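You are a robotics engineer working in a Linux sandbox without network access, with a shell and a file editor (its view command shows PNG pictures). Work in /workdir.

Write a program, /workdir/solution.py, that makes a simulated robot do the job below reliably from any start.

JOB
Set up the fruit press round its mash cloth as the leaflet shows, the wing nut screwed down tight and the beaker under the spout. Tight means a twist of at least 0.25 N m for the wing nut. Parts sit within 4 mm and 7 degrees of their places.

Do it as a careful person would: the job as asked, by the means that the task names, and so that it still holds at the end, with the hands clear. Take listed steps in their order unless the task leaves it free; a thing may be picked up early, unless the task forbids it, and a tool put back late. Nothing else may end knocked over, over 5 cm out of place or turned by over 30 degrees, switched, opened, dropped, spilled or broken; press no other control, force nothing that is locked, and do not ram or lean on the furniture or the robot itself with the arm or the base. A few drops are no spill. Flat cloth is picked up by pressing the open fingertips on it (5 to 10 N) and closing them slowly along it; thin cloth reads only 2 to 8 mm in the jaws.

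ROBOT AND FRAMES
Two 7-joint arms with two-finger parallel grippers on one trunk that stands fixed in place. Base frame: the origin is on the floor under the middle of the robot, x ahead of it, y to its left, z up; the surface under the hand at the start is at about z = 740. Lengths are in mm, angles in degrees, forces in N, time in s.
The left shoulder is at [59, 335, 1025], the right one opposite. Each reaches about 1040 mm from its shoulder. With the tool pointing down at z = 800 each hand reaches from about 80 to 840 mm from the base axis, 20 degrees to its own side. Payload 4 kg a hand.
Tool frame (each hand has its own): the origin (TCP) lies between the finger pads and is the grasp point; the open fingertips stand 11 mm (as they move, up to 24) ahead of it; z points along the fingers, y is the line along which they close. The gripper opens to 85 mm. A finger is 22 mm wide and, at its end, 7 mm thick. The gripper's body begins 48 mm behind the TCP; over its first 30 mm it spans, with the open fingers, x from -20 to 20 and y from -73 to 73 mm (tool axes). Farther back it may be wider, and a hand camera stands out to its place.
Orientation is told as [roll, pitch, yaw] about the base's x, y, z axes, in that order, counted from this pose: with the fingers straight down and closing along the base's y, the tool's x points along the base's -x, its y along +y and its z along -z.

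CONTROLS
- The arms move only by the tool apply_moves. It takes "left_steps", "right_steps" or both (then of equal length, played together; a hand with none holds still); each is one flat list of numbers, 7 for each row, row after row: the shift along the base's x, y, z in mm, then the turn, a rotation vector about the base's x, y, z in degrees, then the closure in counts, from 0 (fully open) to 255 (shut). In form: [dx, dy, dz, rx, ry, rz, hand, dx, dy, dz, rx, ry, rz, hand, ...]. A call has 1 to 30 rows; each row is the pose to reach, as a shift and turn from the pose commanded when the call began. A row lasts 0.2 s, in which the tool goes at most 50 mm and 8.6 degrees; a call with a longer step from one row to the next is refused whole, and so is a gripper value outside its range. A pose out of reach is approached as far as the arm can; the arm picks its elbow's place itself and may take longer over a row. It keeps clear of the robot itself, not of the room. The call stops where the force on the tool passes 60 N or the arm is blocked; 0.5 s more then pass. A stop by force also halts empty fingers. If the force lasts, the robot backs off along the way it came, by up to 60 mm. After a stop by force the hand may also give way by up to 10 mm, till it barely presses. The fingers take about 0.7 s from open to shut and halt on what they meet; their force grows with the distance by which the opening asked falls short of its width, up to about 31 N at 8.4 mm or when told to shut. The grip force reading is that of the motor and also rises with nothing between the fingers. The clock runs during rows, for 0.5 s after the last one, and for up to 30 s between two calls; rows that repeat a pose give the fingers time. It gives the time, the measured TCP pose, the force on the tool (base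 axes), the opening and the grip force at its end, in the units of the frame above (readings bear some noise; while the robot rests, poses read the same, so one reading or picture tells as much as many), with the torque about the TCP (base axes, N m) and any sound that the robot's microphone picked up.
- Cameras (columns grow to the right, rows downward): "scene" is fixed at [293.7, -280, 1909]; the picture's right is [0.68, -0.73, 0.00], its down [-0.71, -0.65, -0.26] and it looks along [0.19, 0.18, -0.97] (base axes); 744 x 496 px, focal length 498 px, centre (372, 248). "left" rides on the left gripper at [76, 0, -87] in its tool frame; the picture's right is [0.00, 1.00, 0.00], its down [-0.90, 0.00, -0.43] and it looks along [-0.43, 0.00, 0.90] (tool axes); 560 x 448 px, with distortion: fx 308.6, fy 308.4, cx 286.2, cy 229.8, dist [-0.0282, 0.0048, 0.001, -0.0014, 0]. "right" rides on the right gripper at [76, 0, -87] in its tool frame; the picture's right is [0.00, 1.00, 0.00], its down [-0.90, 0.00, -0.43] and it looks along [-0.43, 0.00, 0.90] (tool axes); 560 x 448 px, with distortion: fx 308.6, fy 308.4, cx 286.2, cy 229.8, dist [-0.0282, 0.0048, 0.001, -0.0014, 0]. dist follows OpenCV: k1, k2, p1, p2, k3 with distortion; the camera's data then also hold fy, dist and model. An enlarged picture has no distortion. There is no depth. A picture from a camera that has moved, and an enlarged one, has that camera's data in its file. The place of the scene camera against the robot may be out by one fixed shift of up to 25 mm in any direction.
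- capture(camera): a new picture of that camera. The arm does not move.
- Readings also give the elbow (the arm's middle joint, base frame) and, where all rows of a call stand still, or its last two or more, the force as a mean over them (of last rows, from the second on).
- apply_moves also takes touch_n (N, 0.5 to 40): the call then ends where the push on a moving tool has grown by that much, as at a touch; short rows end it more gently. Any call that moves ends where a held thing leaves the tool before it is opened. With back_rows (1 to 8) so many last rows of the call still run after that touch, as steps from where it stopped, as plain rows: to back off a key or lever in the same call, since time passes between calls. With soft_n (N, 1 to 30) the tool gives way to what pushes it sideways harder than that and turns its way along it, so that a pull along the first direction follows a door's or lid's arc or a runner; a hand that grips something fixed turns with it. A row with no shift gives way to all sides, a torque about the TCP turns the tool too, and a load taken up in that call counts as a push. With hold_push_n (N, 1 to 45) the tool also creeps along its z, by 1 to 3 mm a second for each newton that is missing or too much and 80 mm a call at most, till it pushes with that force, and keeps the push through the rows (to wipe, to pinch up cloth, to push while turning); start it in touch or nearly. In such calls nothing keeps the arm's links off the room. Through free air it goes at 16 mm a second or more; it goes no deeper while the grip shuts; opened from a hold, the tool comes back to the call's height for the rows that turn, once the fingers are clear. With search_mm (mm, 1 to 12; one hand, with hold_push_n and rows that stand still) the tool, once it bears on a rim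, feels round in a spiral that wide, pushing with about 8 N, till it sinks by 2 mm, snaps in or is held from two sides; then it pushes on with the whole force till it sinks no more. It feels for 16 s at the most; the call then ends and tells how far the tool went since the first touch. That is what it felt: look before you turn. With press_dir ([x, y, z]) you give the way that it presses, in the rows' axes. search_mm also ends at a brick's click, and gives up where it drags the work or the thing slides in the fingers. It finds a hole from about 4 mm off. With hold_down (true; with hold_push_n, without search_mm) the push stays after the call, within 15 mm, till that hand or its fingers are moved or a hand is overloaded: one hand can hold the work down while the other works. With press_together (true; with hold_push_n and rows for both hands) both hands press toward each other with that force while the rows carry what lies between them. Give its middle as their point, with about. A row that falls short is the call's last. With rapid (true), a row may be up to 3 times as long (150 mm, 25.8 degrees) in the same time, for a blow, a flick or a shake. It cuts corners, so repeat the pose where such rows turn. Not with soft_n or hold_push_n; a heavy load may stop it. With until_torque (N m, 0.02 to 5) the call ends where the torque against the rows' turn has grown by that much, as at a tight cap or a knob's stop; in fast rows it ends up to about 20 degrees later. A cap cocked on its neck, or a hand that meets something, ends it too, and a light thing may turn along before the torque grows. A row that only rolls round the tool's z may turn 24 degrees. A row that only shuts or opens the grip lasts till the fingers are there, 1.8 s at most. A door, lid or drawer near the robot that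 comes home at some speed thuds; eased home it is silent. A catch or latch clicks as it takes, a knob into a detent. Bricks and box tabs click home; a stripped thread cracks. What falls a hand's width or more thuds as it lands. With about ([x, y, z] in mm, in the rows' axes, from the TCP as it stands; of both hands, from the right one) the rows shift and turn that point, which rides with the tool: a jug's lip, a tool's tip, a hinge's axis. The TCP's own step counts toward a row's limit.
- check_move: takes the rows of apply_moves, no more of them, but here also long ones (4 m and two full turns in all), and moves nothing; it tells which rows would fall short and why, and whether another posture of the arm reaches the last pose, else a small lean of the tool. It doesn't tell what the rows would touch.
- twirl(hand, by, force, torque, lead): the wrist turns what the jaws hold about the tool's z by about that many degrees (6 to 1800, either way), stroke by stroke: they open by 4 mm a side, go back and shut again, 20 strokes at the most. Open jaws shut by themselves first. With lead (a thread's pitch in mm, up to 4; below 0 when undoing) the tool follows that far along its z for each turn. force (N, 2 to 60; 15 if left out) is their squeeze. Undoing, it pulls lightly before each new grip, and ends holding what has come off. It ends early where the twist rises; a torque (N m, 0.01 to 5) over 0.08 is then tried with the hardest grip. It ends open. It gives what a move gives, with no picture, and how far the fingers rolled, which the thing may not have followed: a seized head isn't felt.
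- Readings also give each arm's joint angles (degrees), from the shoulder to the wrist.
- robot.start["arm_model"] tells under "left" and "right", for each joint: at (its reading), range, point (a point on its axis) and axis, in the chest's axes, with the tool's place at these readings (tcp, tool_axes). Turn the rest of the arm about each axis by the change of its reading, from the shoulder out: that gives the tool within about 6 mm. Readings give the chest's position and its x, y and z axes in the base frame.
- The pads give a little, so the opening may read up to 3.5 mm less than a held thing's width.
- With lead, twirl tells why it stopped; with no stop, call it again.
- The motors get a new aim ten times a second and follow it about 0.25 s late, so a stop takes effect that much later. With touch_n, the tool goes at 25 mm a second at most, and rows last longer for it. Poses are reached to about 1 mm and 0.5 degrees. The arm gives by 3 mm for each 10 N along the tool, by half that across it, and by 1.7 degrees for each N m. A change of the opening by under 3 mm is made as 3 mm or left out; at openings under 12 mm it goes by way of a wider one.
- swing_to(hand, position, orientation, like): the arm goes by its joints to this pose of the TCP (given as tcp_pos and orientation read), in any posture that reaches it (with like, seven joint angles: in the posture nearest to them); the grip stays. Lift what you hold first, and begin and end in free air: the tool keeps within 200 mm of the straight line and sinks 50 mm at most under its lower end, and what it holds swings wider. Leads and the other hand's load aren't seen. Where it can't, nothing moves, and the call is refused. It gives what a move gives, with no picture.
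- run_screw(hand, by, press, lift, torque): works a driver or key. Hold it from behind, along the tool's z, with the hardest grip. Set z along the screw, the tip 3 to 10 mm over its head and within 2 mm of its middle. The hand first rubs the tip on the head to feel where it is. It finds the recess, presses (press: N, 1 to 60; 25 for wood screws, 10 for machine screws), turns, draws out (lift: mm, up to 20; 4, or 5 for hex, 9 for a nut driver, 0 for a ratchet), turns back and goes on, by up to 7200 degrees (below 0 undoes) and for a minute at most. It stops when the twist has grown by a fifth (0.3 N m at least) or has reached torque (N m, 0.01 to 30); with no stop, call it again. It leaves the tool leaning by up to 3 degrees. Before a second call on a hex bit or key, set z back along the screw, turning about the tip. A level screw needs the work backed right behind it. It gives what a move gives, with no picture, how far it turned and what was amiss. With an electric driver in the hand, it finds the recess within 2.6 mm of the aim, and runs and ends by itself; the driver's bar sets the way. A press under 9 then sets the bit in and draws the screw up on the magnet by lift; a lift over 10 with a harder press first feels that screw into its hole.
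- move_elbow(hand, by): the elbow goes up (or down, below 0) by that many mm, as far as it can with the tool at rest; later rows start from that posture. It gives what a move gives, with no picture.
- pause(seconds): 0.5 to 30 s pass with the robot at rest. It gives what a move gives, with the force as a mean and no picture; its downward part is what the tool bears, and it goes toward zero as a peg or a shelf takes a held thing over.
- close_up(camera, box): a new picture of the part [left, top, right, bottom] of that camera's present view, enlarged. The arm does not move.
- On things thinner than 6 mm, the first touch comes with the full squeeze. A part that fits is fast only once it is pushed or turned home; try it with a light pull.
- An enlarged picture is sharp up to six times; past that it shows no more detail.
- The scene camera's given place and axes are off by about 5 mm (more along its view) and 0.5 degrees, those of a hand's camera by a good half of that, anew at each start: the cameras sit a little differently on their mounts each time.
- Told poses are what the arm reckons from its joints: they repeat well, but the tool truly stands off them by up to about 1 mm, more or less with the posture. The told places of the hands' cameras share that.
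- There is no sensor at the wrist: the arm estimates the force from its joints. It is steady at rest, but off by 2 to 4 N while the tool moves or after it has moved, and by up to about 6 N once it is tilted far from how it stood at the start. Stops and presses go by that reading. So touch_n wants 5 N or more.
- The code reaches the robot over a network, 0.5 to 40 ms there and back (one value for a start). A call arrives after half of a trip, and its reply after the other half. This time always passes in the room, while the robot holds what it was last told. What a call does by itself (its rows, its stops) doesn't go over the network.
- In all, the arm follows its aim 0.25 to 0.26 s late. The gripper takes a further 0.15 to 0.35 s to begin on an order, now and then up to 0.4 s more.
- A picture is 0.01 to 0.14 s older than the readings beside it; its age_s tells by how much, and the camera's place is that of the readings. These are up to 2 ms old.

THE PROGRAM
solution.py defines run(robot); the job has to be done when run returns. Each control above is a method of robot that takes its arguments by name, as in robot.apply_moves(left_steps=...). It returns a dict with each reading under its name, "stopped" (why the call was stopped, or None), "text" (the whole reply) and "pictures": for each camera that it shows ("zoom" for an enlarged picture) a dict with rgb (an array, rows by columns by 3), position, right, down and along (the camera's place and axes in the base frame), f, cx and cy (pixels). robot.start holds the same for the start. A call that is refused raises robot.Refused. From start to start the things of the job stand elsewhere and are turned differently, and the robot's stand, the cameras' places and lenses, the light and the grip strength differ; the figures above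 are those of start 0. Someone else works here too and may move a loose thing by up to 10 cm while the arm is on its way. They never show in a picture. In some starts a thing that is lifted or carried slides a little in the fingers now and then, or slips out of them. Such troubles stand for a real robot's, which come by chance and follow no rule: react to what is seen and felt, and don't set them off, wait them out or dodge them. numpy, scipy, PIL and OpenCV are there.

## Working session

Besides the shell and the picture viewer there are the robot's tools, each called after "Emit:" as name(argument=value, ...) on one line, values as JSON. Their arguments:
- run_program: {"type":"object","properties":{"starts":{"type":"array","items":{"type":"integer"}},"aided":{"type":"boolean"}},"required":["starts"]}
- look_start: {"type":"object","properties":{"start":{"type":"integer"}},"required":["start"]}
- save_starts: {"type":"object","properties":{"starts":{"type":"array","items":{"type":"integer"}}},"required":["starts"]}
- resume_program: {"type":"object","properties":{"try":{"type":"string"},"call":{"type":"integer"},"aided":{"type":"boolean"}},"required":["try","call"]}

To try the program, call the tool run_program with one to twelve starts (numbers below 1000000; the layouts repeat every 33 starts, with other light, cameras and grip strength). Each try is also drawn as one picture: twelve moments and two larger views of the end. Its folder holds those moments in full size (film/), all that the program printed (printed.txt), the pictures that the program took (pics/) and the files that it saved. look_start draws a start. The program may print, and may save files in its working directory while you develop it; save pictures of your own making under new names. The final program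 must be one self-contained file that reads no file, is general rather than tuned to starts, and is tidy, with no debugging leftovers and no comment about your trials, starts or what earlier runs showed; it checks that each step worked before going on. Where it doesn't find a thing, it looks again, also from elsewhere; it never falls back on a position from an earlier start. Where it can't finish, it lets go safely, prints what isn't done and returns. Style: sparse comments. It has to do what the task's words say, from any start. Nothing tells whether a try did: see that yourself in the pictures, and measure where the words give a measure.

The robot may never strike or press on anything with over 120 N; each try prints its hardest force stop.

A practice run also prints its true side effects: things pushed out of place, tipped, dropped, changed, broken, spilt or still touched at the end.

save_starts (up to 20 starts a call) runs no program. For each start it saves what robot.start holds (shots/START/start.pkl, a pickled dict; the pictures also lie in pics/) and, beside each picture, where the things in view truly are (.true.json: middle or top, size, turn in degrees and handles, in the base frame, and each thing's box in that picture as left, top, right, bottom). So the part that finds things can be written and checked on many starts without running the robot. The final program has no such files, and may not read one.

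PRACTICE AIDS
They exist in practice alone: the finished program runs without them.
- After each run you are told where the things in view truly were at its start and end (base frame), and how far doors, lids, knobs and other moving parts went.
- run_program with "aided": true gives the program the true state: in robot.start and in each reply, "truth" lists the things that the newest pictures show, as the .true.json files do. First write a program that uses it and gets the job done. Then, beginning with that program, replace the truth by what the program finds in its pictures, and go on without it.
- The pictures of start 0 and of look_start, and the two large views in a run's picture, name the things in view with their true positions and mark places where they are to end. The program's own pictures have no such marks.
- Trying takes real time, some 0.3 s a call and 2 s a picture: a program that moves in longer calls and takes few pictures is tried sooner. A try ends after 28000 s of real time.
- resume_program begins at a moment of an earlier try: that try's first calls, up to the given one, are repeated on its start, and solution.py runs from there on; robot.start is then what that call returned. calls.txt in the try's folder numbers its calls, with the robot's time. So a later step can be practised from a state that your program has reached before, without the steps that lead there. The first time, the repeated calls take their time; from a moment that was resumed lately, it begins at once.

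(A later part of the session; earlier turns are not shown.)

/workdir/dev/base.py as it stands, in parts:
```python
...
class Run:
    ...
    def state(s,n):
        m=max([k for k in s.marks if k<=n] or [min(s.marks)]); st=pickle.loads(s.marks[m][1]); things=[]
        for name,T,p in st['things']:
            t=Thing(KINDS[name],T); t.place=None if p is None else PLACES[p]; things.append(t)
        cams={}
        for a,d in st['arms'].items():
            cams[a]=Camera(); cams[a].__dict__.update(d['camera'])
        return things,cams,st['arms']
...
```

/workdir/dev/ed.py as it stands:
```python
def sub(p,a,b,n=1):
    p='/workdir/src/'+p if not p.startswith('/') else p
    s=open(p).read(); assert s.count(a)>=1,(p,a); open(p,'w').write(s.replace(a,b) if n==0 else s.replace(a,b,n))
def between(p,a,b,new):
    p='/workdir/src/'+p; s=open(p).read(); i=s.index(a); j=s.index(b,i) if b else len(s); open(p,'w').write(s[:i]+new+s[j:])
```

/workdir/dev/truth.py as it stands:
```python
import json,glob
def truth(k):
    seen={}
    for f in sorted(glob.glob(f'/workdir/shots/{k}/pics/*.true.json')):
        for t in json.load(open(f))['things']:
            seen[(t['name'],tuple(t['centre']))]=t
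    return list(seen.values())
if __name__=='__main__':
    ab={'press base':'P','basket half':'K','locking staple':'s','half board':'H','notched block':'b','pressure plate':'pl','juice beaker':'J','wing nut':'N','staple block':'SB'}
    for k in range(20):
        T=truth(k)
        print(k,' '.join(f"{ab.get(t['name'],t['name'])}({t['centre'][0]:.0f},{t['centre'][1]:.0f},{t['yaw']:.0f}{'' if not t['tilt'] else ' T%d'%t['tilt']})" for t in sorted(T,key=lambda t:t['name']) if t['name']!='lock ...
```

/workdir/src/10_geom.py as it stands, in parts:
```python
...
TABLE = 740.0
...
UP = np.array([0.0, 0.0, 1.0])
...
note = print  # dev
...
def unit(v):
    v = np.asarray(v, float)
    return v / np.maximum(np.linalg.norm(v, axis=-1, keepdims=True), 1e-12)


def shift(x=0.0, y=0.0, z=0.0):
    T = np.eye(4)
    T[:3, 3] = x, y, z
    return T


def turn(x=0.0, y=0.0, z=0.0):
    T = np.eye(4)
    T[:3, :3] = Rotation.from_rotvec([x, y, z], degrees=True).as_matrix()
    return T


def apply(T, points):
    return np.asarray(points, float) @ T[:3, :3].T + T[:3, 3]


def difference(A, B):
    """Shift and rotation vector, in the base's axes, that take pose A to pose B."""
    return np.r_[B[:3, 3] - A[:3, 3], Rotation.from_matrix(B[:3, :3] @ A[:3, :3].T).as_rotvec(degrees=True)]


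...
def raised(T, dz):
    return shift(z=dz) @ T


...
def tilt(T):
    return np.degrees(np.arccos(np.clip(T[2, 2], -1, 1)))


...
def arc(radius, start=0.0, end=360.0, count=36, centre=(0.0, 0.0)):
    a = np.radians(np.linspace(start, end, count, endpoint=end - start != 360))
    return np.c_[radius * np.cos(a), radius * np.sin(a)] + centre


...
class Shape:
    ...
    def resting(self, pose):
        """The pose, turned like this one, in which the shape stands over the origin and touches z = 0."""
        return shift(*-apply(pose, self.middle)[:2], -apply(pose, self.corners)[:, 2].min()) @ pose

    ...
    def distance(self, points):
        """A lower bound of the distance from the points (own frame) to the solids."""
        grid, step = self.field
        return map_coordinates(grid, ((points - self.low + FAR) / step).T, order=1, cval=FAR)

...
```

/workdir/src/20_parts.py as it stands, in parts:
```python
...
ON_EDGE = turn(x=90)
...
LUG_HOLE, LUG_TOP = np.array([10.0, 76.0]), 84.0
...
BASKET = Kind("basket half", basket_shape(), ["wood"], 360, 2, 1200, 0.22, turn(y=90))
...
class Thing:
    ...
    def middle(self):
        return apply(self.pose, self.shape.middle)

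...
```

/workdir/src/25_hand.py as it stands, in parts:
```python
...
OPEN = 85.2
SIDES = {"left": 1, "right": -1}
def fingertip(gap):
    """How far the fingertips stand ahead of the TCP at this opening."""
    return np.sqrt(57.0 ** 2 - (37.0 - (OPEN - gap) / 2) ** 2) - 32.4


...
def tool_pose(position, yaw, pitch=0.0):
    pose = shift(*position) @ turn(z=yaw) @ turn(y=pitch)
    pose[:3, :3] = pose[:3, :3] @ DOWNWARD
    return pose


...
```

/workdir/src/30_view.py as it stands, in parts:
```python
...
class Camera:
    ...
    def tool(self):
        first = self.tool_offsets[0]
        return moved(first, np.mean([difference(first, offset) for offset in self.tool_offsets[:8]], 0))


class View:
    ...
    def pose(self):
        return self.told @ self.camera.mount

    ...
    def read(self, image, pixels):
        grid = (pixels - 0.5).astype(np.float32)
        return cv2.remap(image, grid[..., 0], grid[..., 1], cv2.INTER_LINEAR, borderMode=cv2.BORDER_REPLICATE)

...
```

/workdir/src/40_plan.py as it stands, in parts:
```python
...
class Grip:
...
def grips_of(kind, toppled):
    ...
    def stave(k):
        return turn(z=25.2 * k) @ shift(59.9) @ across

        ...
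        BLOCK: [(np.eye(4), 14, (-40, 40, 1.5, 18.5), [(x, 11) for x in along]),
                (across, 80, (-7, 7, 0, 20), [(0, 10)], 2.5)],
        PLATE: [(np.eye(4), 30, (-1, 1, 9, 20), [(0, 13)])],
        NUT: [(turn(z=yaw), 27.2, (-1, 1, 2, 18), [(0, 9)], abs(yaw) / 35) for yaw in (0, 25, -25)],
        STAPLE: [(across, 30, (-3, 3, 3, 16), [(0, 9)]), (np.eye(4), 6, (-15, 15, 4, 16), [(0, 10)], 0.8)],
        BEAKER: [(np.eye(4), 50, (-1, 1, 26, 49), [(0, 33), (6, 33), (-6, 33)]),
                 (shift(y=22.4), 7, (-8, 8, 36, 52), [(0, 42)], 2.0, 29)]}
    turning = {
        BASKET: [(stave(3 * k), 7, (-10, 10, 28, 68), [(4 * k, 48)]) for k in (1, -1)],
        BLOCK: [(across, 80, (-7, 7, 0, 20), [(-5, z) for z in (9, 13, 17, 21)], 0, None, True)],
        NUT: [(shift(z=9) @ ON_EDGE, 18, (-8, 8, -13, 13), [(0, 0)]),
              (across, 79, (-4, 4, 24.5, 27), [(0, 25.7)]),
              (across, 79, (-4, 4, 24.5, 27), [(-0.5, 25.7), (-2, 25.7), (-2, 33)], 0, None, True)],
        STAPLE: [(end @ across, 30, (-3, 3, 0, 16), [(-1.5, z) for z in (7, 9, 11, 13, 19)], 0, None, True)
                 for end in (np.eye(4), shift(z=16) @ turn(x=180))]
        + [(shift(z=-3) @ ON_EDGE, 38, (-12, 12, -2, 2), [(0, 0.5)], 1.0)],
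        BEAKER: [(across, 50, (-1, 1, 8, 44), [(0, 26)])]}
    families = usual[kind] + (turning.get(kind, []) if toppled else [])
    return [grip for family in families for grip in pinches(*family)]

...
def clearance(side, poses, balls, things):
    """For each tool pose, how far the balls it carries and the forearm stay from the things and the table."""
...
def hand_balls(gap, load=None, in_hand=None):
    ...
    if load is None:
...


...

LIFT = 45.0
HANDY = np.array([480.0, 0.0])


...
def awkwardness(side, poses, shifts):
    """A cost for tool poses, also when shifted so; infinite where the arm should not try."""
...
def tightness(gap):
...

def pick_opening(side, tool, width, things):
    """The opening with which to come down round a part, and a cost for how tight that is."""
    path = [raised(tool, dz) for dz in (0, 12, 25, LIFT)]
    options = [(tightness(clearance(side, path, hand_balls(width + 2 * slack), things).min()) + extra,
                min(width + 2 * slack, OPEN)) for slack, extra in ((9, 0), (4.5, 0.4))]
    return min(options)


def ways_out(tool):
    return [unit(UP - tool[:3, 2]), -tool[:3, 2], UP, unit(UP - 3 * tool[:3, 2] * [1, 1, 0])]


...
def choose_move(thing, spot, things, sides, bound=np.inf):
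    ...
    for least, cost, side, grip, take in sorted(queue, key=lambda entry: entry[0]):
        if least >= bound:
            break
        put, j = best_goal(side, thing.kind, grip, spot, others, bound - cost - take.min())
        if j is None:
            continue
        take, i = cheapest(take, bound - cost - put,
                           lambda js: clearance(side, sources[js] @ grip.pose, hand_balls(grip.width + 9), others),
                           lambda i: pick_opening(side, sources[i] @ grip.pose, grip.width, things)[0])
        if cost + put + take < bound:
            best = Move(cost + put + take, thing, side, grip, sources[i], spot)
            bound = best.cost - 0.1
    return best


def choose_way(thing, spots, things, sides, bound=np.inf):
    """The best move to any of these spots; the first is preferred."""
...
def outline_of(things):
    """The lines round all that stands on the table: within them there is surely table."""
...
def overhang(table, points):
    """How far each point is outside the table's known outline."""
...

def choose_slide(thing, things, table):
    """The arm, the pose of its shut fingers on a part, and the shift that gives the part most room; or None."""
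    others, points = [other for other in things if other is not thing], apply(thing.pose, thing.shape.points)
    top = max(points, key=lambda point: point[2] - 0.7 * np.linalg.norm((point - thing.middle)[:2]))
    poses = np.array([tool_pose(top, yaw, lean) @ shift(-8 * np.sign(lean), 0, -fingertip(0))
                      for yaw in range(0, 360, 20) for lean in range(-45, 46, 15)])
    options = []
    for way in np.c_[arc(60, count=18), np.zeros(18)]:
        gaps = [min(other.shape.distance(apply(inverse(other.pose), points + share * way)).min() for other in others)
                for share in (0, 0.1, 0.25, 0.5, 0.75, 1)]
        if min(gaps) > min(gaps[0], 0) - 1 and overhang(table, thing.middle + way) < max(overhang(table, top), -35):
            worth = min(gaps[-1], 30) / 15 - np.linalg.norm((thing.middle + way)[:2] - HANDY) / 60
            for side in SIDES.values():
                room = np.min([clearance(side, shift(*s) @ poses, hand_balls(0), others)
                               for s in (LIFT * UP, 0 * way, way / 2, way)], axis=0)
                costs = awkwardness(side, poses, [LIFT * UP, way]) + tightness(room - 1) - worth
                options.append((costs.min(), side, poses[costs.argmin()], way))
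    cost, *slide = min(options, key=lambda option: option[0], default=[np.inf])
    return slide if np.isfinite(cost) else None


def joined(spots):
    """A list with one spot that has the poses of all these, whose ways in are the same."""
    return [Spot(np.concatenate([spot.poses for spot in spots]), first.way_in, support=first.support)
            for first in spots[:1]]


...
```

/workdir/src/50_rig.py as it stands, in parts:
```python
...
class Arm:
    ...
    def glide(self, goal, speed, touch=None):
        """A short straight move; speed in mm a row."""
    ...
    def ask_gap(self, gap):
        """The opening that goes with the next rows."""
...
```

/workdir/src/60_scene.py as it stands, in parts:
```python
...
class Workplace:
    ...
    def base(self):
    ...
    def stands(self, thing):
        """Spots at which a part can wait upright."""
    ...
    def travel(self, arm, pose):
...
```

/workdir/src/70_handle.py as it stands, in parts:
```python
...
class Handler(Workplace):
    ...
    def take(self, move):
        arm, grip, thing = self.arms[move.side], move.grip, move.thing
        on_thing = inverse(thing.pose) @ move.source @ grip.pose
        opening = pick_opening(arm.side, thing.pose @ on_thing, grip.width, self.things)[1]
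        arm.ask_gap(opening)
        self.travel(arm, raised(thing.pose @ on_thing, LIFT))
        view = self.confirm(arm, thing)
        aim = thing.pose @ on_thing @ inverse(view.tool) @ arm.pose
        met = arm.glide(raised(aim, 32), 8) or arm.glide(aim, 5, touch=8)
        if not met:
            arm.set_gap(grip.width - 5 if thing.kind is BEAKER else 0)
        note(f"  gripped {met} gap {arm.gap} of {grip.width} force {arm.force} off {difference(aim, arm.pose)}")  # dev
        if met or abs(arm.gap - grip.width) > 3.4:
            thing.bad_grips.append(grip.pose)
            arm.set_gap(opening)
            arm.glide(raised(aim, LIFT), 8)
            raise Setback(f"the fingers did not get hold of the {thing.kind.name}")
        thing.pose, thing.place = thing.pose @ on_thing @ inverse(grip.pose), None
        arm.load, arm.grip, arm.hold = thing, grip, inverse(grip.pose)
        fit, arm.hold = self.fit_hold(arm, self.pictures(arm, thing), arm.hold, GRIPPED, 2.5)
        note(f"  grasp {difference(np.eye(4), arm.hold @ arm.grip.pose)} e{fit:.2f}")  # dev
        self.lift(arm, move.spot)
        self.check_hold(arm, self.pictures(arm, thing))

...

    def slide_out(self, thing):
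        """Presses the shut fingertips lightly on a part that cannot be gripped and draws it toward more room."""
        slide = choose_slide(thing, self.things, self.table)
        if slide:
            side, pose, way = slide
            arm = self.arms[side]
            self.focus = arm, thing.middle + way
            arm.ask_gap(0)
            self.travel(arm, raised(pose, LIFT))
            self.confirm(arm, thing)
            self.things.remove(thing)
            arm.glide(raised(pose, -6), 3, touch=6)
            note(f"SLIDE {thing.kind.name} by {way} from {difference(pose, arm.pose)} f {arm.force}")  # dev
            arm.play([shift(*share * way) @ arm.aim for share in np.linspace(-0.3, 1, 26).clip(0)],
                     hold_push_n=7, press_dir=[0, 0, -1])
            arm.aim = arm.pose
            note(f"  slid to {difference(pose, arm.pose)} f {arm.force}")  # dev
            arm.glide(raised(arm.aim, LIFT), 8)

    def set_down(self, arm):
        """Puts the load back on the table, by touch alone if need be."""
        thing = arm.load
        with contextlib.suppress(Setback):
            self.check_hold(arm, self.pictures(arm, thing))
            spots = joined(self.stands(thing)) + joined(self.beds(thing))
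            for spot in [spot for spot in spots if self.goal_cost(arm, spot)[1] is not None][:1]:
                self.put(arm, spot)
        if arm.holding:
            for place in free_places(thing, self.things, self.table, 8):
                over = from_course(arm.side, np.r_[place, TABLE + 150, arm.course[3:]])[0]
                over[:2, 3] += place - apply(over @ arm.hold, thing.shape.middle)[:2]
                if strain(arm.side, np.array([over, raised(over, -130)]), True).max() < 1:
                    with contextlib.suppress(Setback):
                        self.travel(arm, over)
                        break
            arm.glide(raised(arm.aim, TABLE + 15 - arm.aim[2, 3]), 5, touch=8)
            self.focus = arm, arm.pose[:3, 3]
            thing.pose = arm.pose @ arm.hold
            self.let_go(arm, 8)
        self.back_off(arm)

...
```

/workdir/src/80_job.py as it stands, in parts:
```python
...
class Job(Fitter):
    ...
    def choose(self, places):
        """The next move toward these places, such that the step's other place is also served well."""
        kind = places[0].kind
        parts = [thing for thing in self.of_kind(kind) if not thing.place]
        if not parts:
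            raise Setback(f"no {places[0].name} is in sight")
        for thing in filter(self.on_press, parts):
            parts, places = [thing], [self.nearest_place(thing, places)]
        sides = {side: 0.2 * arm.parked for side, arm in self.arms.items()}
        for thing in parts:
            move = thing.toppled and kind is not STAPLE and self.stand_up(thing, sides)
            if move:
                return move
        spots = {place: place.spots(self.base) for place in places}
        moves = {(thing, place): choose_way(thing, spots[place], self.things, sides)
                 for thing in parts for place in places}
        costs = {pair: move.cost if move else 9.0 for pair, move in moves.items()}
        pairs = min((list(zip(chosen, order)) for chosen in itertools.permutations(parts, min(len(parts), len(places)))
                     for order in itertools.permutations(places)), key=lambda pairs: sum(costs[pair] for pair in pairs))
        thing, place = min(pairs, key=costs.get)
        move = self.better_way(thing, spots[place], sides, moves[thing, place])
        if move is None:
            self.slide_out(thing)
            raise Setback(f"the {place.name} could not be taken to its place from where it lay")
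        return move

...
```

```bash
cd /workdir; for k in 34 42 44 41; do echo "#### $k"; grep -n "===\|SETBACK\|FOUND\|SLIDE\|slid\|gone\|MOVED" runs/033_start$k/notes.txt | cut -c1-170; done
```

```text
#### 34
82:[63] === basket half left cost 0.4 width 7 lean 24 clock 122.3
89:[73] SETBACK the arm was stopped: stopped in row 4 (left hand): the held thing left the tool; the commanded pose is now the measured one
124:[92] FOUND basket half [640.41 433.21 785.9 ] -16 t0
126:[92] === basket half left cost 0.4 width 7 lean 24 clock 202.7
149:[115] === basket half left cost 1.8 width 7 lean 32 clock 268.7
156:[125] SETBACK the arm was stopped: stopped in row 14 (left hand): the held thing left the tool; the commanded pose is now the measured one
195:[144] FOUND basket half [714.83 273.91 770.67] -155 t90
197:[144] === detour basket half left cost 3.5 width 7 lean 29 clock 322.1
202:[152] SETBACK the basket half did not come up
243:[172] FOUND basket half [722.38 264.65 770.73] 162 t90
265:[189] === detour basket half left cost 3.7 width 7 lean 29 clock 463.8
281:[207] === basket half left cost 1.8 width 7 lean 32 clock 497.2
304:[228] === staple right cost 1.2 width 30 lean 16 clock 529.7
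329:[255] === staple right cost 4.1 width 6 lean 40 clock 563.7
359:[286] === half board right cost 2.6 width 14 lean 32 clock 601.5
386:[310] === half board right cost 2.9 width 14 lean 40 clock 639.5
394:[321] SETBACK the arm was stopped: stopped in row 5 (right hand): the held thing left the tool; the commanded pose is now the measured one
425:[340] FOUND half board [476.07 179.89 752.74] -120 t0
427:[340] === half board right cost 3.1 width 14 lean 40 clock 695.6
452:[363] === lower block right cost 0.9 width 14 lean 16 clock 762.6
475:[382] === lower block left cost 1.0 width 14 lean 8 clock 800.9
481:[391] SETBACK the notched block did not come up
521:[411] FOUND notched block [ 470.28 -196.51  747.  ] 94 t90
523:[411] === detour notched block right cost 5.5 width 80 lean 30 clock 868.9
538:[428] === lower block left cost 1.0 width 14 lean 8 clock 918.9
563:[448] === upper block right cost 1.9 width 14 lean 32 clock 959.3
588:[470] === upper block right cost 3.1 width 14 lean 20 clock 1004.4
610:[490] === pressure plate right cost 1.3 width 30 lean 24 clock 1040.5
629:[508] === wing nut right cost 0.8 width 27.2 lean 24 clock 1073.1
650:[529] === screw left lean 18 cost 0.95
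679:[627] === beaker left cost 0.7 width 50 lean 24 clock 1322.0
#### 42
67:[34] === basket half left cost 0.4 width 7 lean 24 clock 60.8
89:[54] === basket half left cost 0.9 width 7 lean 24 clock 121.1
94:[61] SETBACK the basket half did not come up
131:[83] FOUND basket half [756.88 449.51 786.06] 4 t0
133:[83] === basket half left cost 1.0 width 7 lean 24 clock 173.9
155:[103] === staple right cost 1.0 width 30 lean 16 clock 233.7
180:[130] === staple left cost 2.9 width 30 lean 24 clock 269.9
202:[154] === staple right cost 1.0 width 30 lean 16 clock 303.4
227:[181] === half board right cost 2.0 width 14 lean 16 clock 337.8
249:[201] === half board left cost 2.0 width 14 lean 8 clock 371.3
257:[212] SETBACK the arm was stopped: stopped in row 11 (left hand): the held thing left the tool; the commanded pose is now the measured one
289:[230] FOUND half board [714.08 332.67 752.95] -118 t0
291:[230] === detour half board left cost 0.5 width 14 lean 8 clock 431.0
305:[247] === half board left cost 1.8 width 14 lean 8 clock 490.2
328:[268] === lower block left cost 1.5 width 14 lean 24 clock 524.8
350:[287] === lower block right cost 3.6 width 14 lean 40 clock 565.4
373:[307] === upper block left cost 1.1 width 14 lean 12 clock 605.8
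396:[327] === upper block right cost 1.9 width 14 lean 20 clock 645.5
403:[337] SETBACK the notched block did not come up
441:[359] FOUND notched block [ 751.11 -222.98  746.99] 106 t90
443:[359] === detour notched block right cost 1.3 width 80 lean 6 clock 708.1
457:[376] === detour notched block right cost 5.1 width 80 lean 66 clock 768.3
472:[394] === upper block right cost 1.4 width 14 lean 16 clock 808.4
495:[415] === pressure plate right cost 1.3 width 30 lean 24 clock 842.1
515:[434] === wing nut right cost 0.9 width 27.2 lean 24 clock 876.3
536:[455] === screw left lean 20 cost 1.16
567:[548] === beaker right cost 0.9 width 50 lean 24 clock 1129.1
#### 44
71:[31] === basket half left cost 0.4 width 7 lean 24 clock 64.0
78:[41] SETBACK the arm was stopped: stopped in row 6 (left hand): the held thing left the tool; the commanded pose is now the measured one
109:[61] FOUND basket half [829.67 271.12 770.92] -7 t90
111:[61] === basket half right cost 4.1 width 7 lean 48 clock 147.8
140:[90] SLIDE basket half by [-45.96 -38.57   0.  ] from [ 0.42 -0.13  3.76  0.13  0.11 -0.3 ] f [1.1 1.2 2.2]
141:[91]   slid to [-46.28 -37.83 -25.94   0.13   0.11   0.2 ] f [0.7 2.  1.8]
142:[92] SETBACK the basket half could not be taken to its place from where it lay
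176:[112] FOUND basket half [830.96 271.21 770.9 ] -14 t90
180:[116] SLIDE basket half by [-45.96 -38.57   0.  ] from [-0.07 -0.02  3.18 -0.13  0.15  0.1 ] f [0.8 0.8 2.5]
181:[117]   slid to [-46.07 -38.82 -26.42  -0.06   0.08   0.1 ] f [1.1 2.2 1.3]
182:[118] SETBACK the basket half could not be taken to its place from where it lay
214:[138] FOUND basket half [833.19 271.3  770.89] -55 t90
240:[161] SLIDE basket half by [-45.96 -38.57   0.  ] from [ 0.26 -0.24  3.68  0.07  0.19 -0.  ] f [-0.4  0.2  2.1]
241:[162]   slid to [-45.94 -38.64 -34.52   0.13  -0.02   0.05] f [0.2 2.  1.8]
242:[163] SETBACK the basket half could not be taken to its place from where it lay
279:[183] FOUND basket half [834.59 270.44 770.92] -84 t90
304:[205] SLIDE basket half by [-45.96 -38.57   0.  ] from [ 0.29  0.03  9.73  0.13  0.15 -0.  ] f [0.1 1.  2.9]
305:[206]   slid to [-45.91 -39.47 -21.17   0.13   0.02   0.05] f [0.1 1.9 0.1]
306:[207] SETBACK the basket half could not be taken to its place from where it lay
337:[227] FOUND basket half [834.57 271.47 770.89] -27 t90
363:[250] SLIDE basket half by [-45.96 -38.57   0.  ] from [-0.22  0.16  9.25 -0.   -0.    0.1 ] f [-1.4  1.   1.9]
364:[251]   slid to [-45.82 -39.44 -21.05   0.    -0.13   0.15] f [0.  2.3 0.7]
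365:[252] SETBACK the basket half could not be taken to its place from where it lay
397:[272] FOUND basket half [835.75 271.12 770.93] -29 t90
422:[294] SLIDE basket half by [-45.96 -38.57   0.  ] from [0.19 0.12 9.92 0.06 0.08 0.2 ] f [-1.8 -0.4  3.5]
423:[295]   slid to [-46.11 -39.18 -19.98   0.06   0.08   0.1 ] f [-0.2  1.   1.7]
424:[296] SETBACK the basket half could not be taken to its place from where it lay
#### 41
66:[32] === basket half left cost 0.4 width 7 lean 24 clock 59.3
88:[53] === basket half left cost 0.4 width 7 lean 24 clock 122.6
110:[73] === staple right cost 0.6 width 30 lean 8 clock 153.2
143:[106] === staple left cost 1.3 width 30 lean 16 clock 191.9
168:[133] === half board left cost 1.5 width 14 lean 8 clock 228.1
190:[155] === half board left cost 2.6 width 14 lean 0 clock 266.4
212:[175] === lower block left cost 0.8 width 14 lean 4 clock 298.4
235:[195] === lower block left cost 1.3 width 14 lean 16 clock 335.0
257:[214] === upper block right cost 1.2 width 14 lean 8 clock 368.2
280:[234] === upper block left cost 1.5 width 14 lean 28 clock 401.3
288:[245] SETBACK the arm was stopped: stopped in row 8 (left hand): the held thing left the tool; the commanded pose is now the measured one
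327:[266] FOUND notched block [ 536.16 -255.8   747.03] -16 t90
329:[266] === detour notched block right cost 5.5 width 80 lean 30 clock 465.0
344:[285] === upper block right cost 2.6 width 14 lean 12 clock 520.6
364:[304] === pressure plate right cost 1.1 width 30 lean 16 clock 553.0
383:[321] === wing nut right cost 0.8 width 27.2 lean 24 clock 585.6
403:[341] === screw left lean 8 cost 0.21
434:[448] === beaker right cost 0.9 width 50 lean 24 clock 837.3
```

View /workdir/runs/033_start44/film.png

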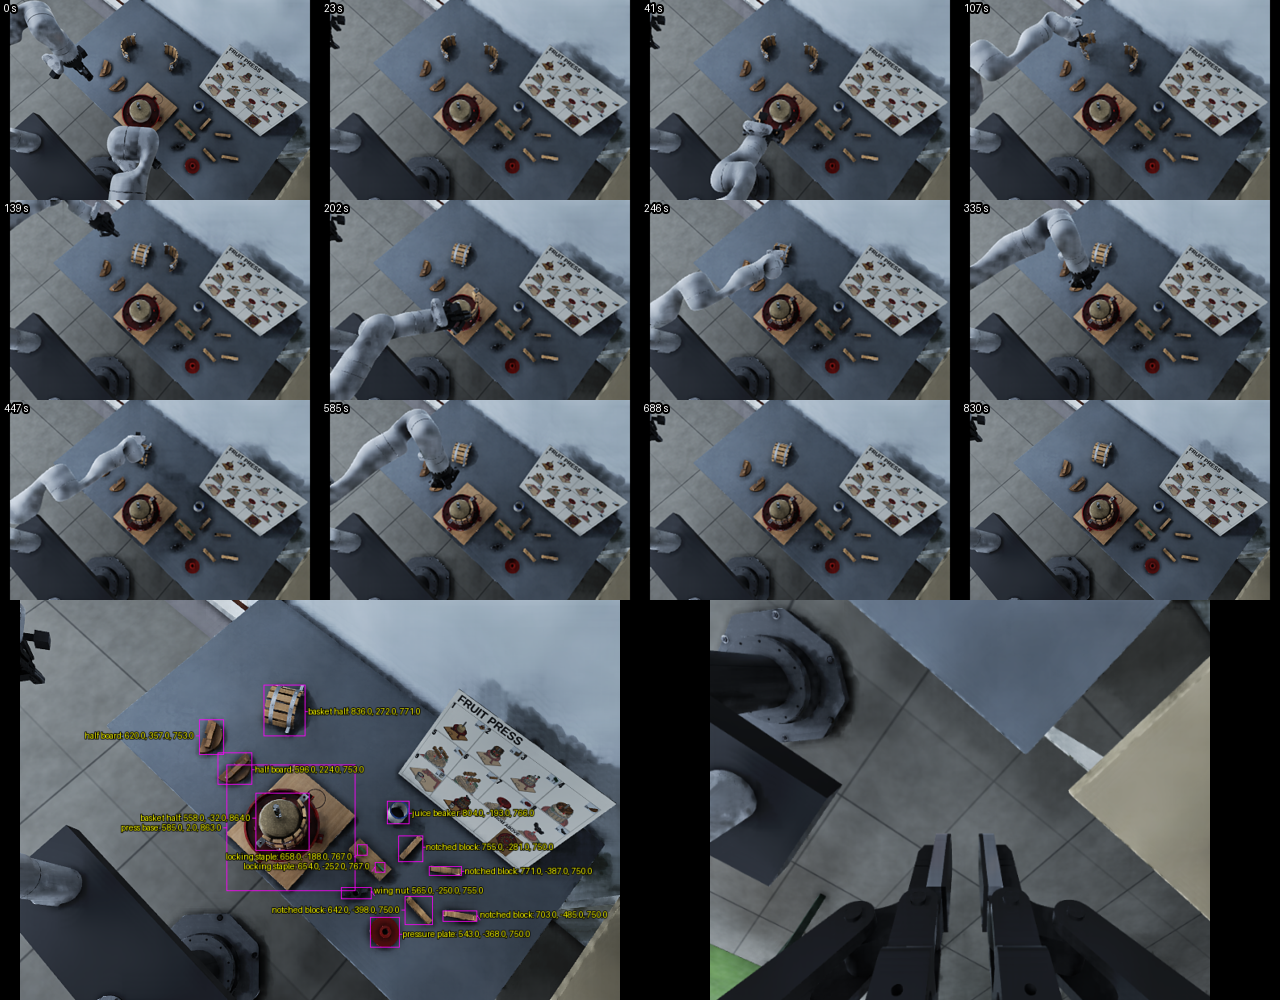

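```bash
cd /workdir; cat dev/calls.py; python dev/calls.py 033_start34 147 153 | cut -c1-330; python dev/calls.py 033_start34 389 391| cut -c1-330;  python dev/calls.py 033_start42 59 61| cut -c1-330; python dev/calls.py 033_start42 335 337| cut -c1-330; python dev/calls.py 033_start44 40 41| cut -c1-330
```

```text
exec(open('/workdir/dev/base.py').read())
R=Run(sys.argv[1]); a,b=int(sys.argv[2]),int(sys.argv[3]); full=len(sys.argv)>4
for n in range(a,b+1):
    if n-R.first>=len(R.log): break
    name,kw,r,t=R.log[n-R.first]
    if isinstance(r,tuple): print(n,name,r); continue
    if 'left_tcp_pos' not in r: print(n,name); continue
    s='left' if 'left_steps' in kw or kw.get('hand')=='left' else 'right'
    st=np.array(kw.get(s+'_steps',[0]*7)).reshape(-1,7)
    print(n,name,s[0],len(st),st[-1].round(1),{k:v for k,v in kw.items() if 'steps' not in k},'->',r[s+'_tcp_pos'],r[s+'_orientation'],'F',r[s+'_force'],'T',r[s+'_wrist_torque'],'g',r[s+'_finger_gap'],r['clock'],(r['stopped'] or '')[:30])
    if full: print(st[:,:3].round(1).tolist()); print('   ',r['text'][:900])
147 apply_moves l 3 [  0.2   0.3 -12.7   0.    0.    0.1 180. ] {} -> [670.5, 318.9, 839.3] [16.0, -25.3, -133.8] F [2.4, 0.5, 0.5] T [0.09, 0.35, -0.2] g 24.8 355.1 
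148 apply_moves l 8 [  0.   0. -32.   0.   0.   0. 180.] {'touch_n': 8} -> [671.0, 319.1, 807.5] [16.0, -25.2, -133.8] F [1.9, 1.3, 0.3] T [0.07, 0.46, -0.03] g 24.8 357.2 
149 apply_moves l 2 [  0.   0.   0.   0.   0.   0. 255.] {} -> [670.8, 319.4, 807.0] [16.0, -25.2, -133.7] F [2.0, 1.4, 0.3] T [0.12, 0.49, -0.03] g 7.6 358.6 
150 capture
151 apply_moves l 6 [  0.   0.  25.   0.   0.   0. 255.] {'touch_n': 12} -> [670.7, 319.1, 832.3] [15.9, -25.3, -133.7] F [1.4, 1.0, -1.2] T [0.13, 0.35, -0.13] g 7.3 360.3 
152 apply_moves l 3 [  0.   0.  20.   0.   0.   0. 255.] {} -> [671.0, 318.9, 852.5] [16.1, -25.2, -133.8] F [1.8, 0.1, -0.7] T [0.1, 0.53, -0.15] g 0.0 361.3 stopped in row 3 (left hand): 
153 pause r 1 [0 0 0 0 0 0 0] {'seconds': 1.0} -> [400.3, -570.2, 1079.7] [0.0, 0.2, -140.1] F [-0.4, 0.2, 1.3] T [0.1, -0.02, 0.11] g 85.3 362.8 
389 capture
390 apply_moves l 6 [  0.   0.  25.   0.   0.   0. 255.] {'touch_n': 12} -> [467.1, -173.3, 798.8] [-0.1, 8.0, 104.1] F [-0.1, -0.5, -0.2] T [0.03, 0.13, 0.0] g 14.0 820.8 
391 apply_moves l 3 [  0.   0.  20.   0.   0.   0. 255.] {} -> [467.2, -173.0, 818.2] [-0.1, 8.1, 104.1] F [0.4, 0.8, 0.8] T [-0.06, 0.25, 0.09] g 0.0 822.1 stopped in row 3 (left hand): 
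59 apply_moves l 2 [  0.   0.   0.   0.   0.   0. 255.] {} -> [774.1, 426.4, 840.6] [0.1, 23.9, -111.2] F [-1.1, 2.6, 0.4] T [-0.35, -0.11, -0.32] g 8.0 130.7 
60 capture
61 apply_moves l 6 [  0.   0.  25.   0.   0.   0. 255.] {'touch_n': 12} -> [773.4, 426.2, 866.8] [0.1, 23.9, -111.3] F [-0.5, 2.3, 0.6] T [-0.22, 0.04, -0.42] g 0.0 132.5 stopped in row 6 (left hand): 
335 capture
336 apply_moves r 6 [  0.   0.  25.   0.   0.   0. 255.] {'touch_n': 12} -> [757.6, -213.1, 798.3] [-0.1, 19.9, 126.3] F [-0.4, -0.1, -2.0] T [-0.14, -0.13, 0.06] g 14.1 665.1 
337 apply_moves r 3 [  0.   0.  20.   0.   0.   0. 255.] {} -> [758.0, -212.6, 818.2] [-0.2, 19.9, 126.3] F [-0.4, -1.0, 0.5] T [0.14, -0.07, 0.24] g 0.0 666.2 stopped in row 3 (right hand):
40 capture
41 apply_moves l 24 [-224.1 -272.   210.8    0.8    0.2  -25.6  255. ] {} -> [772.8, 367.4, 1012.5] [0.3, 23.9, -152.6] F [-0.4, -0.5, 0.7] T [-0.06, 0.09, 0.04] g 0.0 110.2 stopped in row 6 (left hand): 
```

```bash
cd /workdir; cat > /tmp/t.py <<'E'
exec(open('/workdir/dev/base.py').read())
class Fake:
    start={f'{s}_{k}':v for s in SIDES for k,v in (('tcp_pos',[400,0,1000]),('orientation',[0,0,0]))}
things,cams,arms=Run('033_start44').state(112)
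job=Job(Fake()); job.things=things; job.table=outline_of(things)
t=[x for x in things if x.kind is BASKET and x.toppled][0]; print(t.pose)
P0=t.pose.copy()
for at in ((500,480),(700,200),(830,271)):
  for yaw in range(0,360,30):
    t.pose=shift(*at,TABLE)@turn(z=yaw)@BASKET.shape.resting(turn(y=-91.4))
    m=choose_way(t,joined(job.stands(t)),[t,job.base],{1:0,-1:0})
    print(at,yaw,t.pose[:3,2],m and (m.side,round(m.cost,1),round(180-tilt(m.source@m.grip.pose)),m.grip.pose[:3,3]))
E
python /tmp/t.py
```

```text
[[  0.    -0.89   0.45 810.05]
 [ -0.    -0.45  -0.89 312.19]
 [  1.     0.    -0.   737.96]
 [  0.     0.     0.     1.  ]]
(500, 480) 0 [-1.    0.   -0.02] None
(500, 480) 30 [-0.87 -0.5  -0.02] None
(500, 480) 60 [-0.5  -0.87 -0.02] None
(500, 480) 90 [-0.   -1.   -0.02] None
(500, 480) 120 [ 0.5  -0.87 -0.02] None
(500, 480) 150 [ 0.87 -0.5  -0.02] None
(500, 480) 180 [ 1.   -0.   -0.02] None
(500, 480) 210 [ 0.87  0.5  -0.02] None
(500, 480) 240 [ 0.5   0.87 -0.02] None
(500, 480) 270 [ 0.    1.   -0.02] None
(500, 480) 300 [-0.5   0.87 -0.02] None
(500, 480) 330 [-0.87  0.5  -0.02] None
(700, 200) 0 [-1.    0.   -0.02] None
(700, 200) 30 [-0.87 -0.5  -0.02] None
(700, 200) 60 [-0.5  -0.87 -0.02] None
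(700, 200) 90 [-0.   -1.   -0.02] None
(700, 200) 120 [ 0.5  -0.87 -0.02] None
(700, 200) 150 [ 0.87 -0.5  -0.02] None
(700, 200) 180 [ 1.   -0.   -0.02] None
(700, 200) 210 [ 0.87  0.5  -0.02] None
(700, 200) 240 [ 0.5   0.87 -0.02] None
(700, 200) 270 [ 0.    1.   -0.02] None
(700, 200) 300 [-0.5   0.87 -0.02] None
(700, 200) 330 [-0.87  0.5  -0.02] None
(830, 271) 0 [-1.    0.   -0.02] None
(830, 271) 30 [-0.87 -0.5  -0.02] None
(830, 271) 60 [-0.5  -0.87 -0.02] None
(830, 271) 90 [-0.   -1.   -0.02] None
(830, 271) 120 [ 0.5  -0.87 -0.02] None
(830, 271) 150 [ 0.87 -0.5  -0.02] None
(830, 271) 180 [ 1.   -0.   -0.02] None
(830, 271) 210 [ 0.87  0.5  -0.02] None
(830, 271) 240 [ 0.5   0.87 -0.02] None
(830, 271) 270 [ 0.    1.   -0.02] None
(830, 271) 300 [-0.5   0.87 -0.02] None
(830, 271) 330 [-0.87  0.5  -0.02] None
```

```bash
cd /workdir; cat dev/ed.py; cp -r src keep/src_033; cat > /tmp/e.py <<'E'
exec(open('/workdir/dev/ed.py').read())
between('40_plan.py','def pick_opening(','def ways_out(','''def approach(side, tool, width, thing, others):
    """A cost for how tight it is to come round a part, the opening for that, and the direction to come from."""
    def room(way, gap, things):
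        return clearance(side, [shift(*d * way) @ tool for d in (0, 12, 25, LIFT)], hand_balls(gap), things).min()

    options = []
    for gap, extra in ((min(width + 18, OPEN), 0), (min(width + 9, OPEN), 0.4)):
        options.append((tightness(room(UP, gap, others + [thing])) + extra, gap, UP))
        if options[-1][0] > 1 and thing.toppled:
            least = min(room(UP, gap, others), room(-tool[:3, 2], gap, others + [thing]))
            options.append((tightness(least) + extra + 0.5, gap, -tool[:3, 2]))
    return min(options, key=lambda option: option[0])


''')
sub('40_plan.py',"lambda i: pick_opening(side, sources[i] @ grip.pose, grip.width, things)[0])","lambda i: approach(side, sources[i] @ grip.pose, grip.width, thing, others)[0])")
sub('40_plan.py',"""        BASKET: [(stave(3 * k), 7, (-10, 10, 28, 68), [(4 * k, 48)]) for k in (1, -1)],
""","""        BASKET: [(stave(3 * k), 7, (-10, 10, 28, 68), [(4 * k, 48)]) for k in (1, -1)]
        + [(stave(2.1 * k), 8.5, (-15, 15, 70, 92), [(0, z) for z in (83, 85, 88)], 0.5, 33) for k in (1, -1)]
        + [(shift(10, 78 * k, LUG_TOP - 5.4) @ ON_EDGE, 10.8, (-8, 8, -6, 6), [(-2, 0), (2, 0)], 1.0) for k in (1, -1)],
""")
between('40_plan.py','def choose_slide(','def joined(','''def choose_push(thing, things, table):
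    """The arm, the pose of its shut fingers behind a part, and the shift that gives the part most room; or None."""
    others, points = [other for other in things if other is not thing], apply(thing.pose, thing.shape.points)
    foot = np.r_[thing.middle[:2], points[:, 2].min() + 3]
    poses = np.array([tool_pose(foot, yaw, lean) @ shift(-11 * np.sign(lean), 0, -fingertip(0))
                      for yaw in range(0, 360, 20) for lean in range(-45, 46, 15)])
    options = []
    for way in np.c_[arc(1, count=24), np.zeros(24)]:
        gaps = [min(other.shape.distance(apply(inverse(other.pose), points + d * way)).min() for other in others)
                for d in (0, 6, 15, 30, 45, PUSH)]
        goal = foot + PUSH * way
        if min(gaps) > min(gaps[0], 0) - 1 and overhang(table, goal) < max(overhang(table, foot), -35):
            worth = min(gaps[-1], 30) / 15 - np.linalg.norm(goal[:2] - HANDY) / 60
            in_line = np.abs((points - foot) @ np.cross(way, UP)) < 15
            starts = shift(*(((points - foot) @ way)[in_line].min() - 17) * way) @ poses
            stroke = (PUSH + 8) * way
            for side in SIDES.values():
                room = [clearance(side, raised(starts, z), hand_balls(0), things) for z in (0, 20, LIFT)]
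                room += [clearance(side, shift(*s * stroke) @ starts, hand_balls(0), others) for s in (0.3, 0.6, 1)]
                costs = awkwardness(side, starts, [LIFT * UP, stroke]) + tightness(np.min(room, axis=0)) - worth
                options.append((costs.min(), side, starts[costs.argmin()], stroke))
    cost, *push = min(options, key=lambda option: option[0], default=[np.inf])
    return push if np.isfinite(cost) else None


''')
sub('40_plan.py',"LIFT = 45.0\n","LIFT = 45.0\nPUSH = 60.0\n")
sub('70_handle.py',"""        opening = pick_opening(arm.side, thing.pose @ on_thing, grip.width, self.things)[1]
""","""        others = [other for other in self.things if other is not thing]
        _, opening, way = approach(arm.side, thing.pose @ on_thing, grip.width, thing, others)
""")
sub('70_handle.py',"self.travel(arm, raised(thing.pose @ on_thing, LIFT))","self.travel(arm, shift(*LIFT * way) @ thing.pose @ on_thing)")
sub('70_handle.py',"arm.glide(raised(aim, 32), 8)","arm.glide(shift(*32 * way) @ aim, 8)")
sub('70_handle.py',"arm.glide(raised(aim, LIFT), 8)\n            raise","arm.glide(shift(*LIFT * way) @ aim, 8)\n            raise")
between('70_handle.py','    def slide_out(','    def set_down(','''    def push_out(self, thing):
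        """Pushes a part that cannot be gripped toward more room, with the shut fingertips."""
        push = choose_push(thing, self.things, self.table)
        if push:
            side, pose, stroke = push
            arm, expected = self.arms[side], thing.middle
            self.focus = arm, expected + stroke
            arm.ask_gap(0)
            self.travel(arm, raised(pose, LIFT))
            self.things.remove(thing)
            if not arm.glide(pose, 5, touch=8):
                note(f"PUSH {thing.kind.name} by {stroke} lean {180 - tilt(pose):.0f} f {arm.force}")  # dev
                arm.glide(shift(*stroke) @ pose, 5, touch=10)
                note(f"  pushed to {difference(pose, arm.pose)} f {arm.force}")  # dev
                arm.glide(shift(*-8 * unit(stroke)) @ arm.aim, 4)
            arm.glide(raised(arm.aim, LIFT), 8, touch=12)

''')
sub('70_handle.py',"""            arm, expected = self.arms[side], thing.middle
            self.focus = arm, expected + stroke
""","""            arm = self.arms[side]
            self.focus = arm, thing.middle + stroke
""")
sub('80_job.py',"self.slide_out(thing)","self.push_out(thing)")
E
python /tmp/e.py; time python /tmp/t.py
```

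```text
def sub(p,a,b,n=1):
    p='/workdir/src/'+p if not p.startswith('/') else p
    s=open(p).read(); assert s.count(a)>=1,(p,a); open(p,'w').write(s.replace(a,b) if n==0 else s.replace(a,b,n))
def between(p,a,b,new):
    p='/workdir/src/'+p; s=open(p).read(); i=s.index(a); j=s.index(b,i) if b else len(s); open(p,'w').write(s[:i]+new+s[j:])
[[  0.    -0.89   0.45 810.05]
 [ -0.    -0.45  -0.89 312.19]
 [  1.     0.    -0.   737.96]
 [  0.     0.     0.     1.  ]]
(500, 480) 0 [-1.    0.   -0.02] None
(500, 480) 30 [-0.87 -0.5  -0.02] None
(500, 480) 60 [-0.5  -0.87 -0.02] None
(500, 480) 90 [-0.   -1.   -0.02] None
(500, 480) 120 [ 0.5  -0.87 -0.02] None
(500, 480) 150 [ 0.87 -0.5  -0.02] None
(500, 480) 180 [ 1.   -0.   -0.02] None
(500, 480) 210 [ 0.87  0.5  -0.02] None
(500, 480) 240 [ 0.5   0.87 -0.02] None
(500, 480) 270 [ 0.    1.   -0.02] None
(500, 480) 300 [-0.5   0.87 -0.02] None
(500, 480) 330 [-0.87  0.5  -0.02] None
(700, 200) 0 [-1.    0.   -0.02] None
(700, 200) 30 [-0.87 -0.5  -0.02] None
(700, 200) 60 [-0.5  -0.87 -0.02] None
(700, 200) 90 [-0.   -1.   -0.02] None
(700, 200) 120 [ 0.5  -0.87 -0.02] None
(700, 200) 150 [ 0.87 -0.5  -0.02] None
(700, 200) 180 [ 1.   -0.   -0.02] None
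(700, 200) 210 [ 0.87  0.5  -0.02] None
(700, 200) 240 [ 0.5   0.87 -0.02] None
(700, 200) 270 [ 0.    1.   -0.02] None
(700, 200) 300 [-0.5   0.87 -0.02] None
(700, 200) 330 [-0.87  0.5  -0.02] None
(830, 271) 0 [-1.    0.   -0.02] None
(830, 271) 30 [-0.87 -0.5  -0.02] None
(830, 271) 60 [-0.5  -0.87 -0.02] None
(830, 271) 90 [-0.   -1.   -0.02] None
(830, 271) 120 [ 0.5  -0.87 -0.02] None
(830, 271) 150 [ 0.87 -0.5  -0.02] None
(830, 271) 180 [ 1.   -0.   -0.02] None
(830, 271) 210 [ 0.87  0.5  -0.02] None
(830, 271) 240 [ 0.5   0.87 -0.02] None
(830, 271) 270 [ 0.    1.   -0.02] None
(830, 271) 300 [-0.5   0.87 -0.02] None
(830, 271) 330 [-0.87  0.5  -0.02] None
real	0m0.912s
user	0m1.030s
sys	0m0.079s
```

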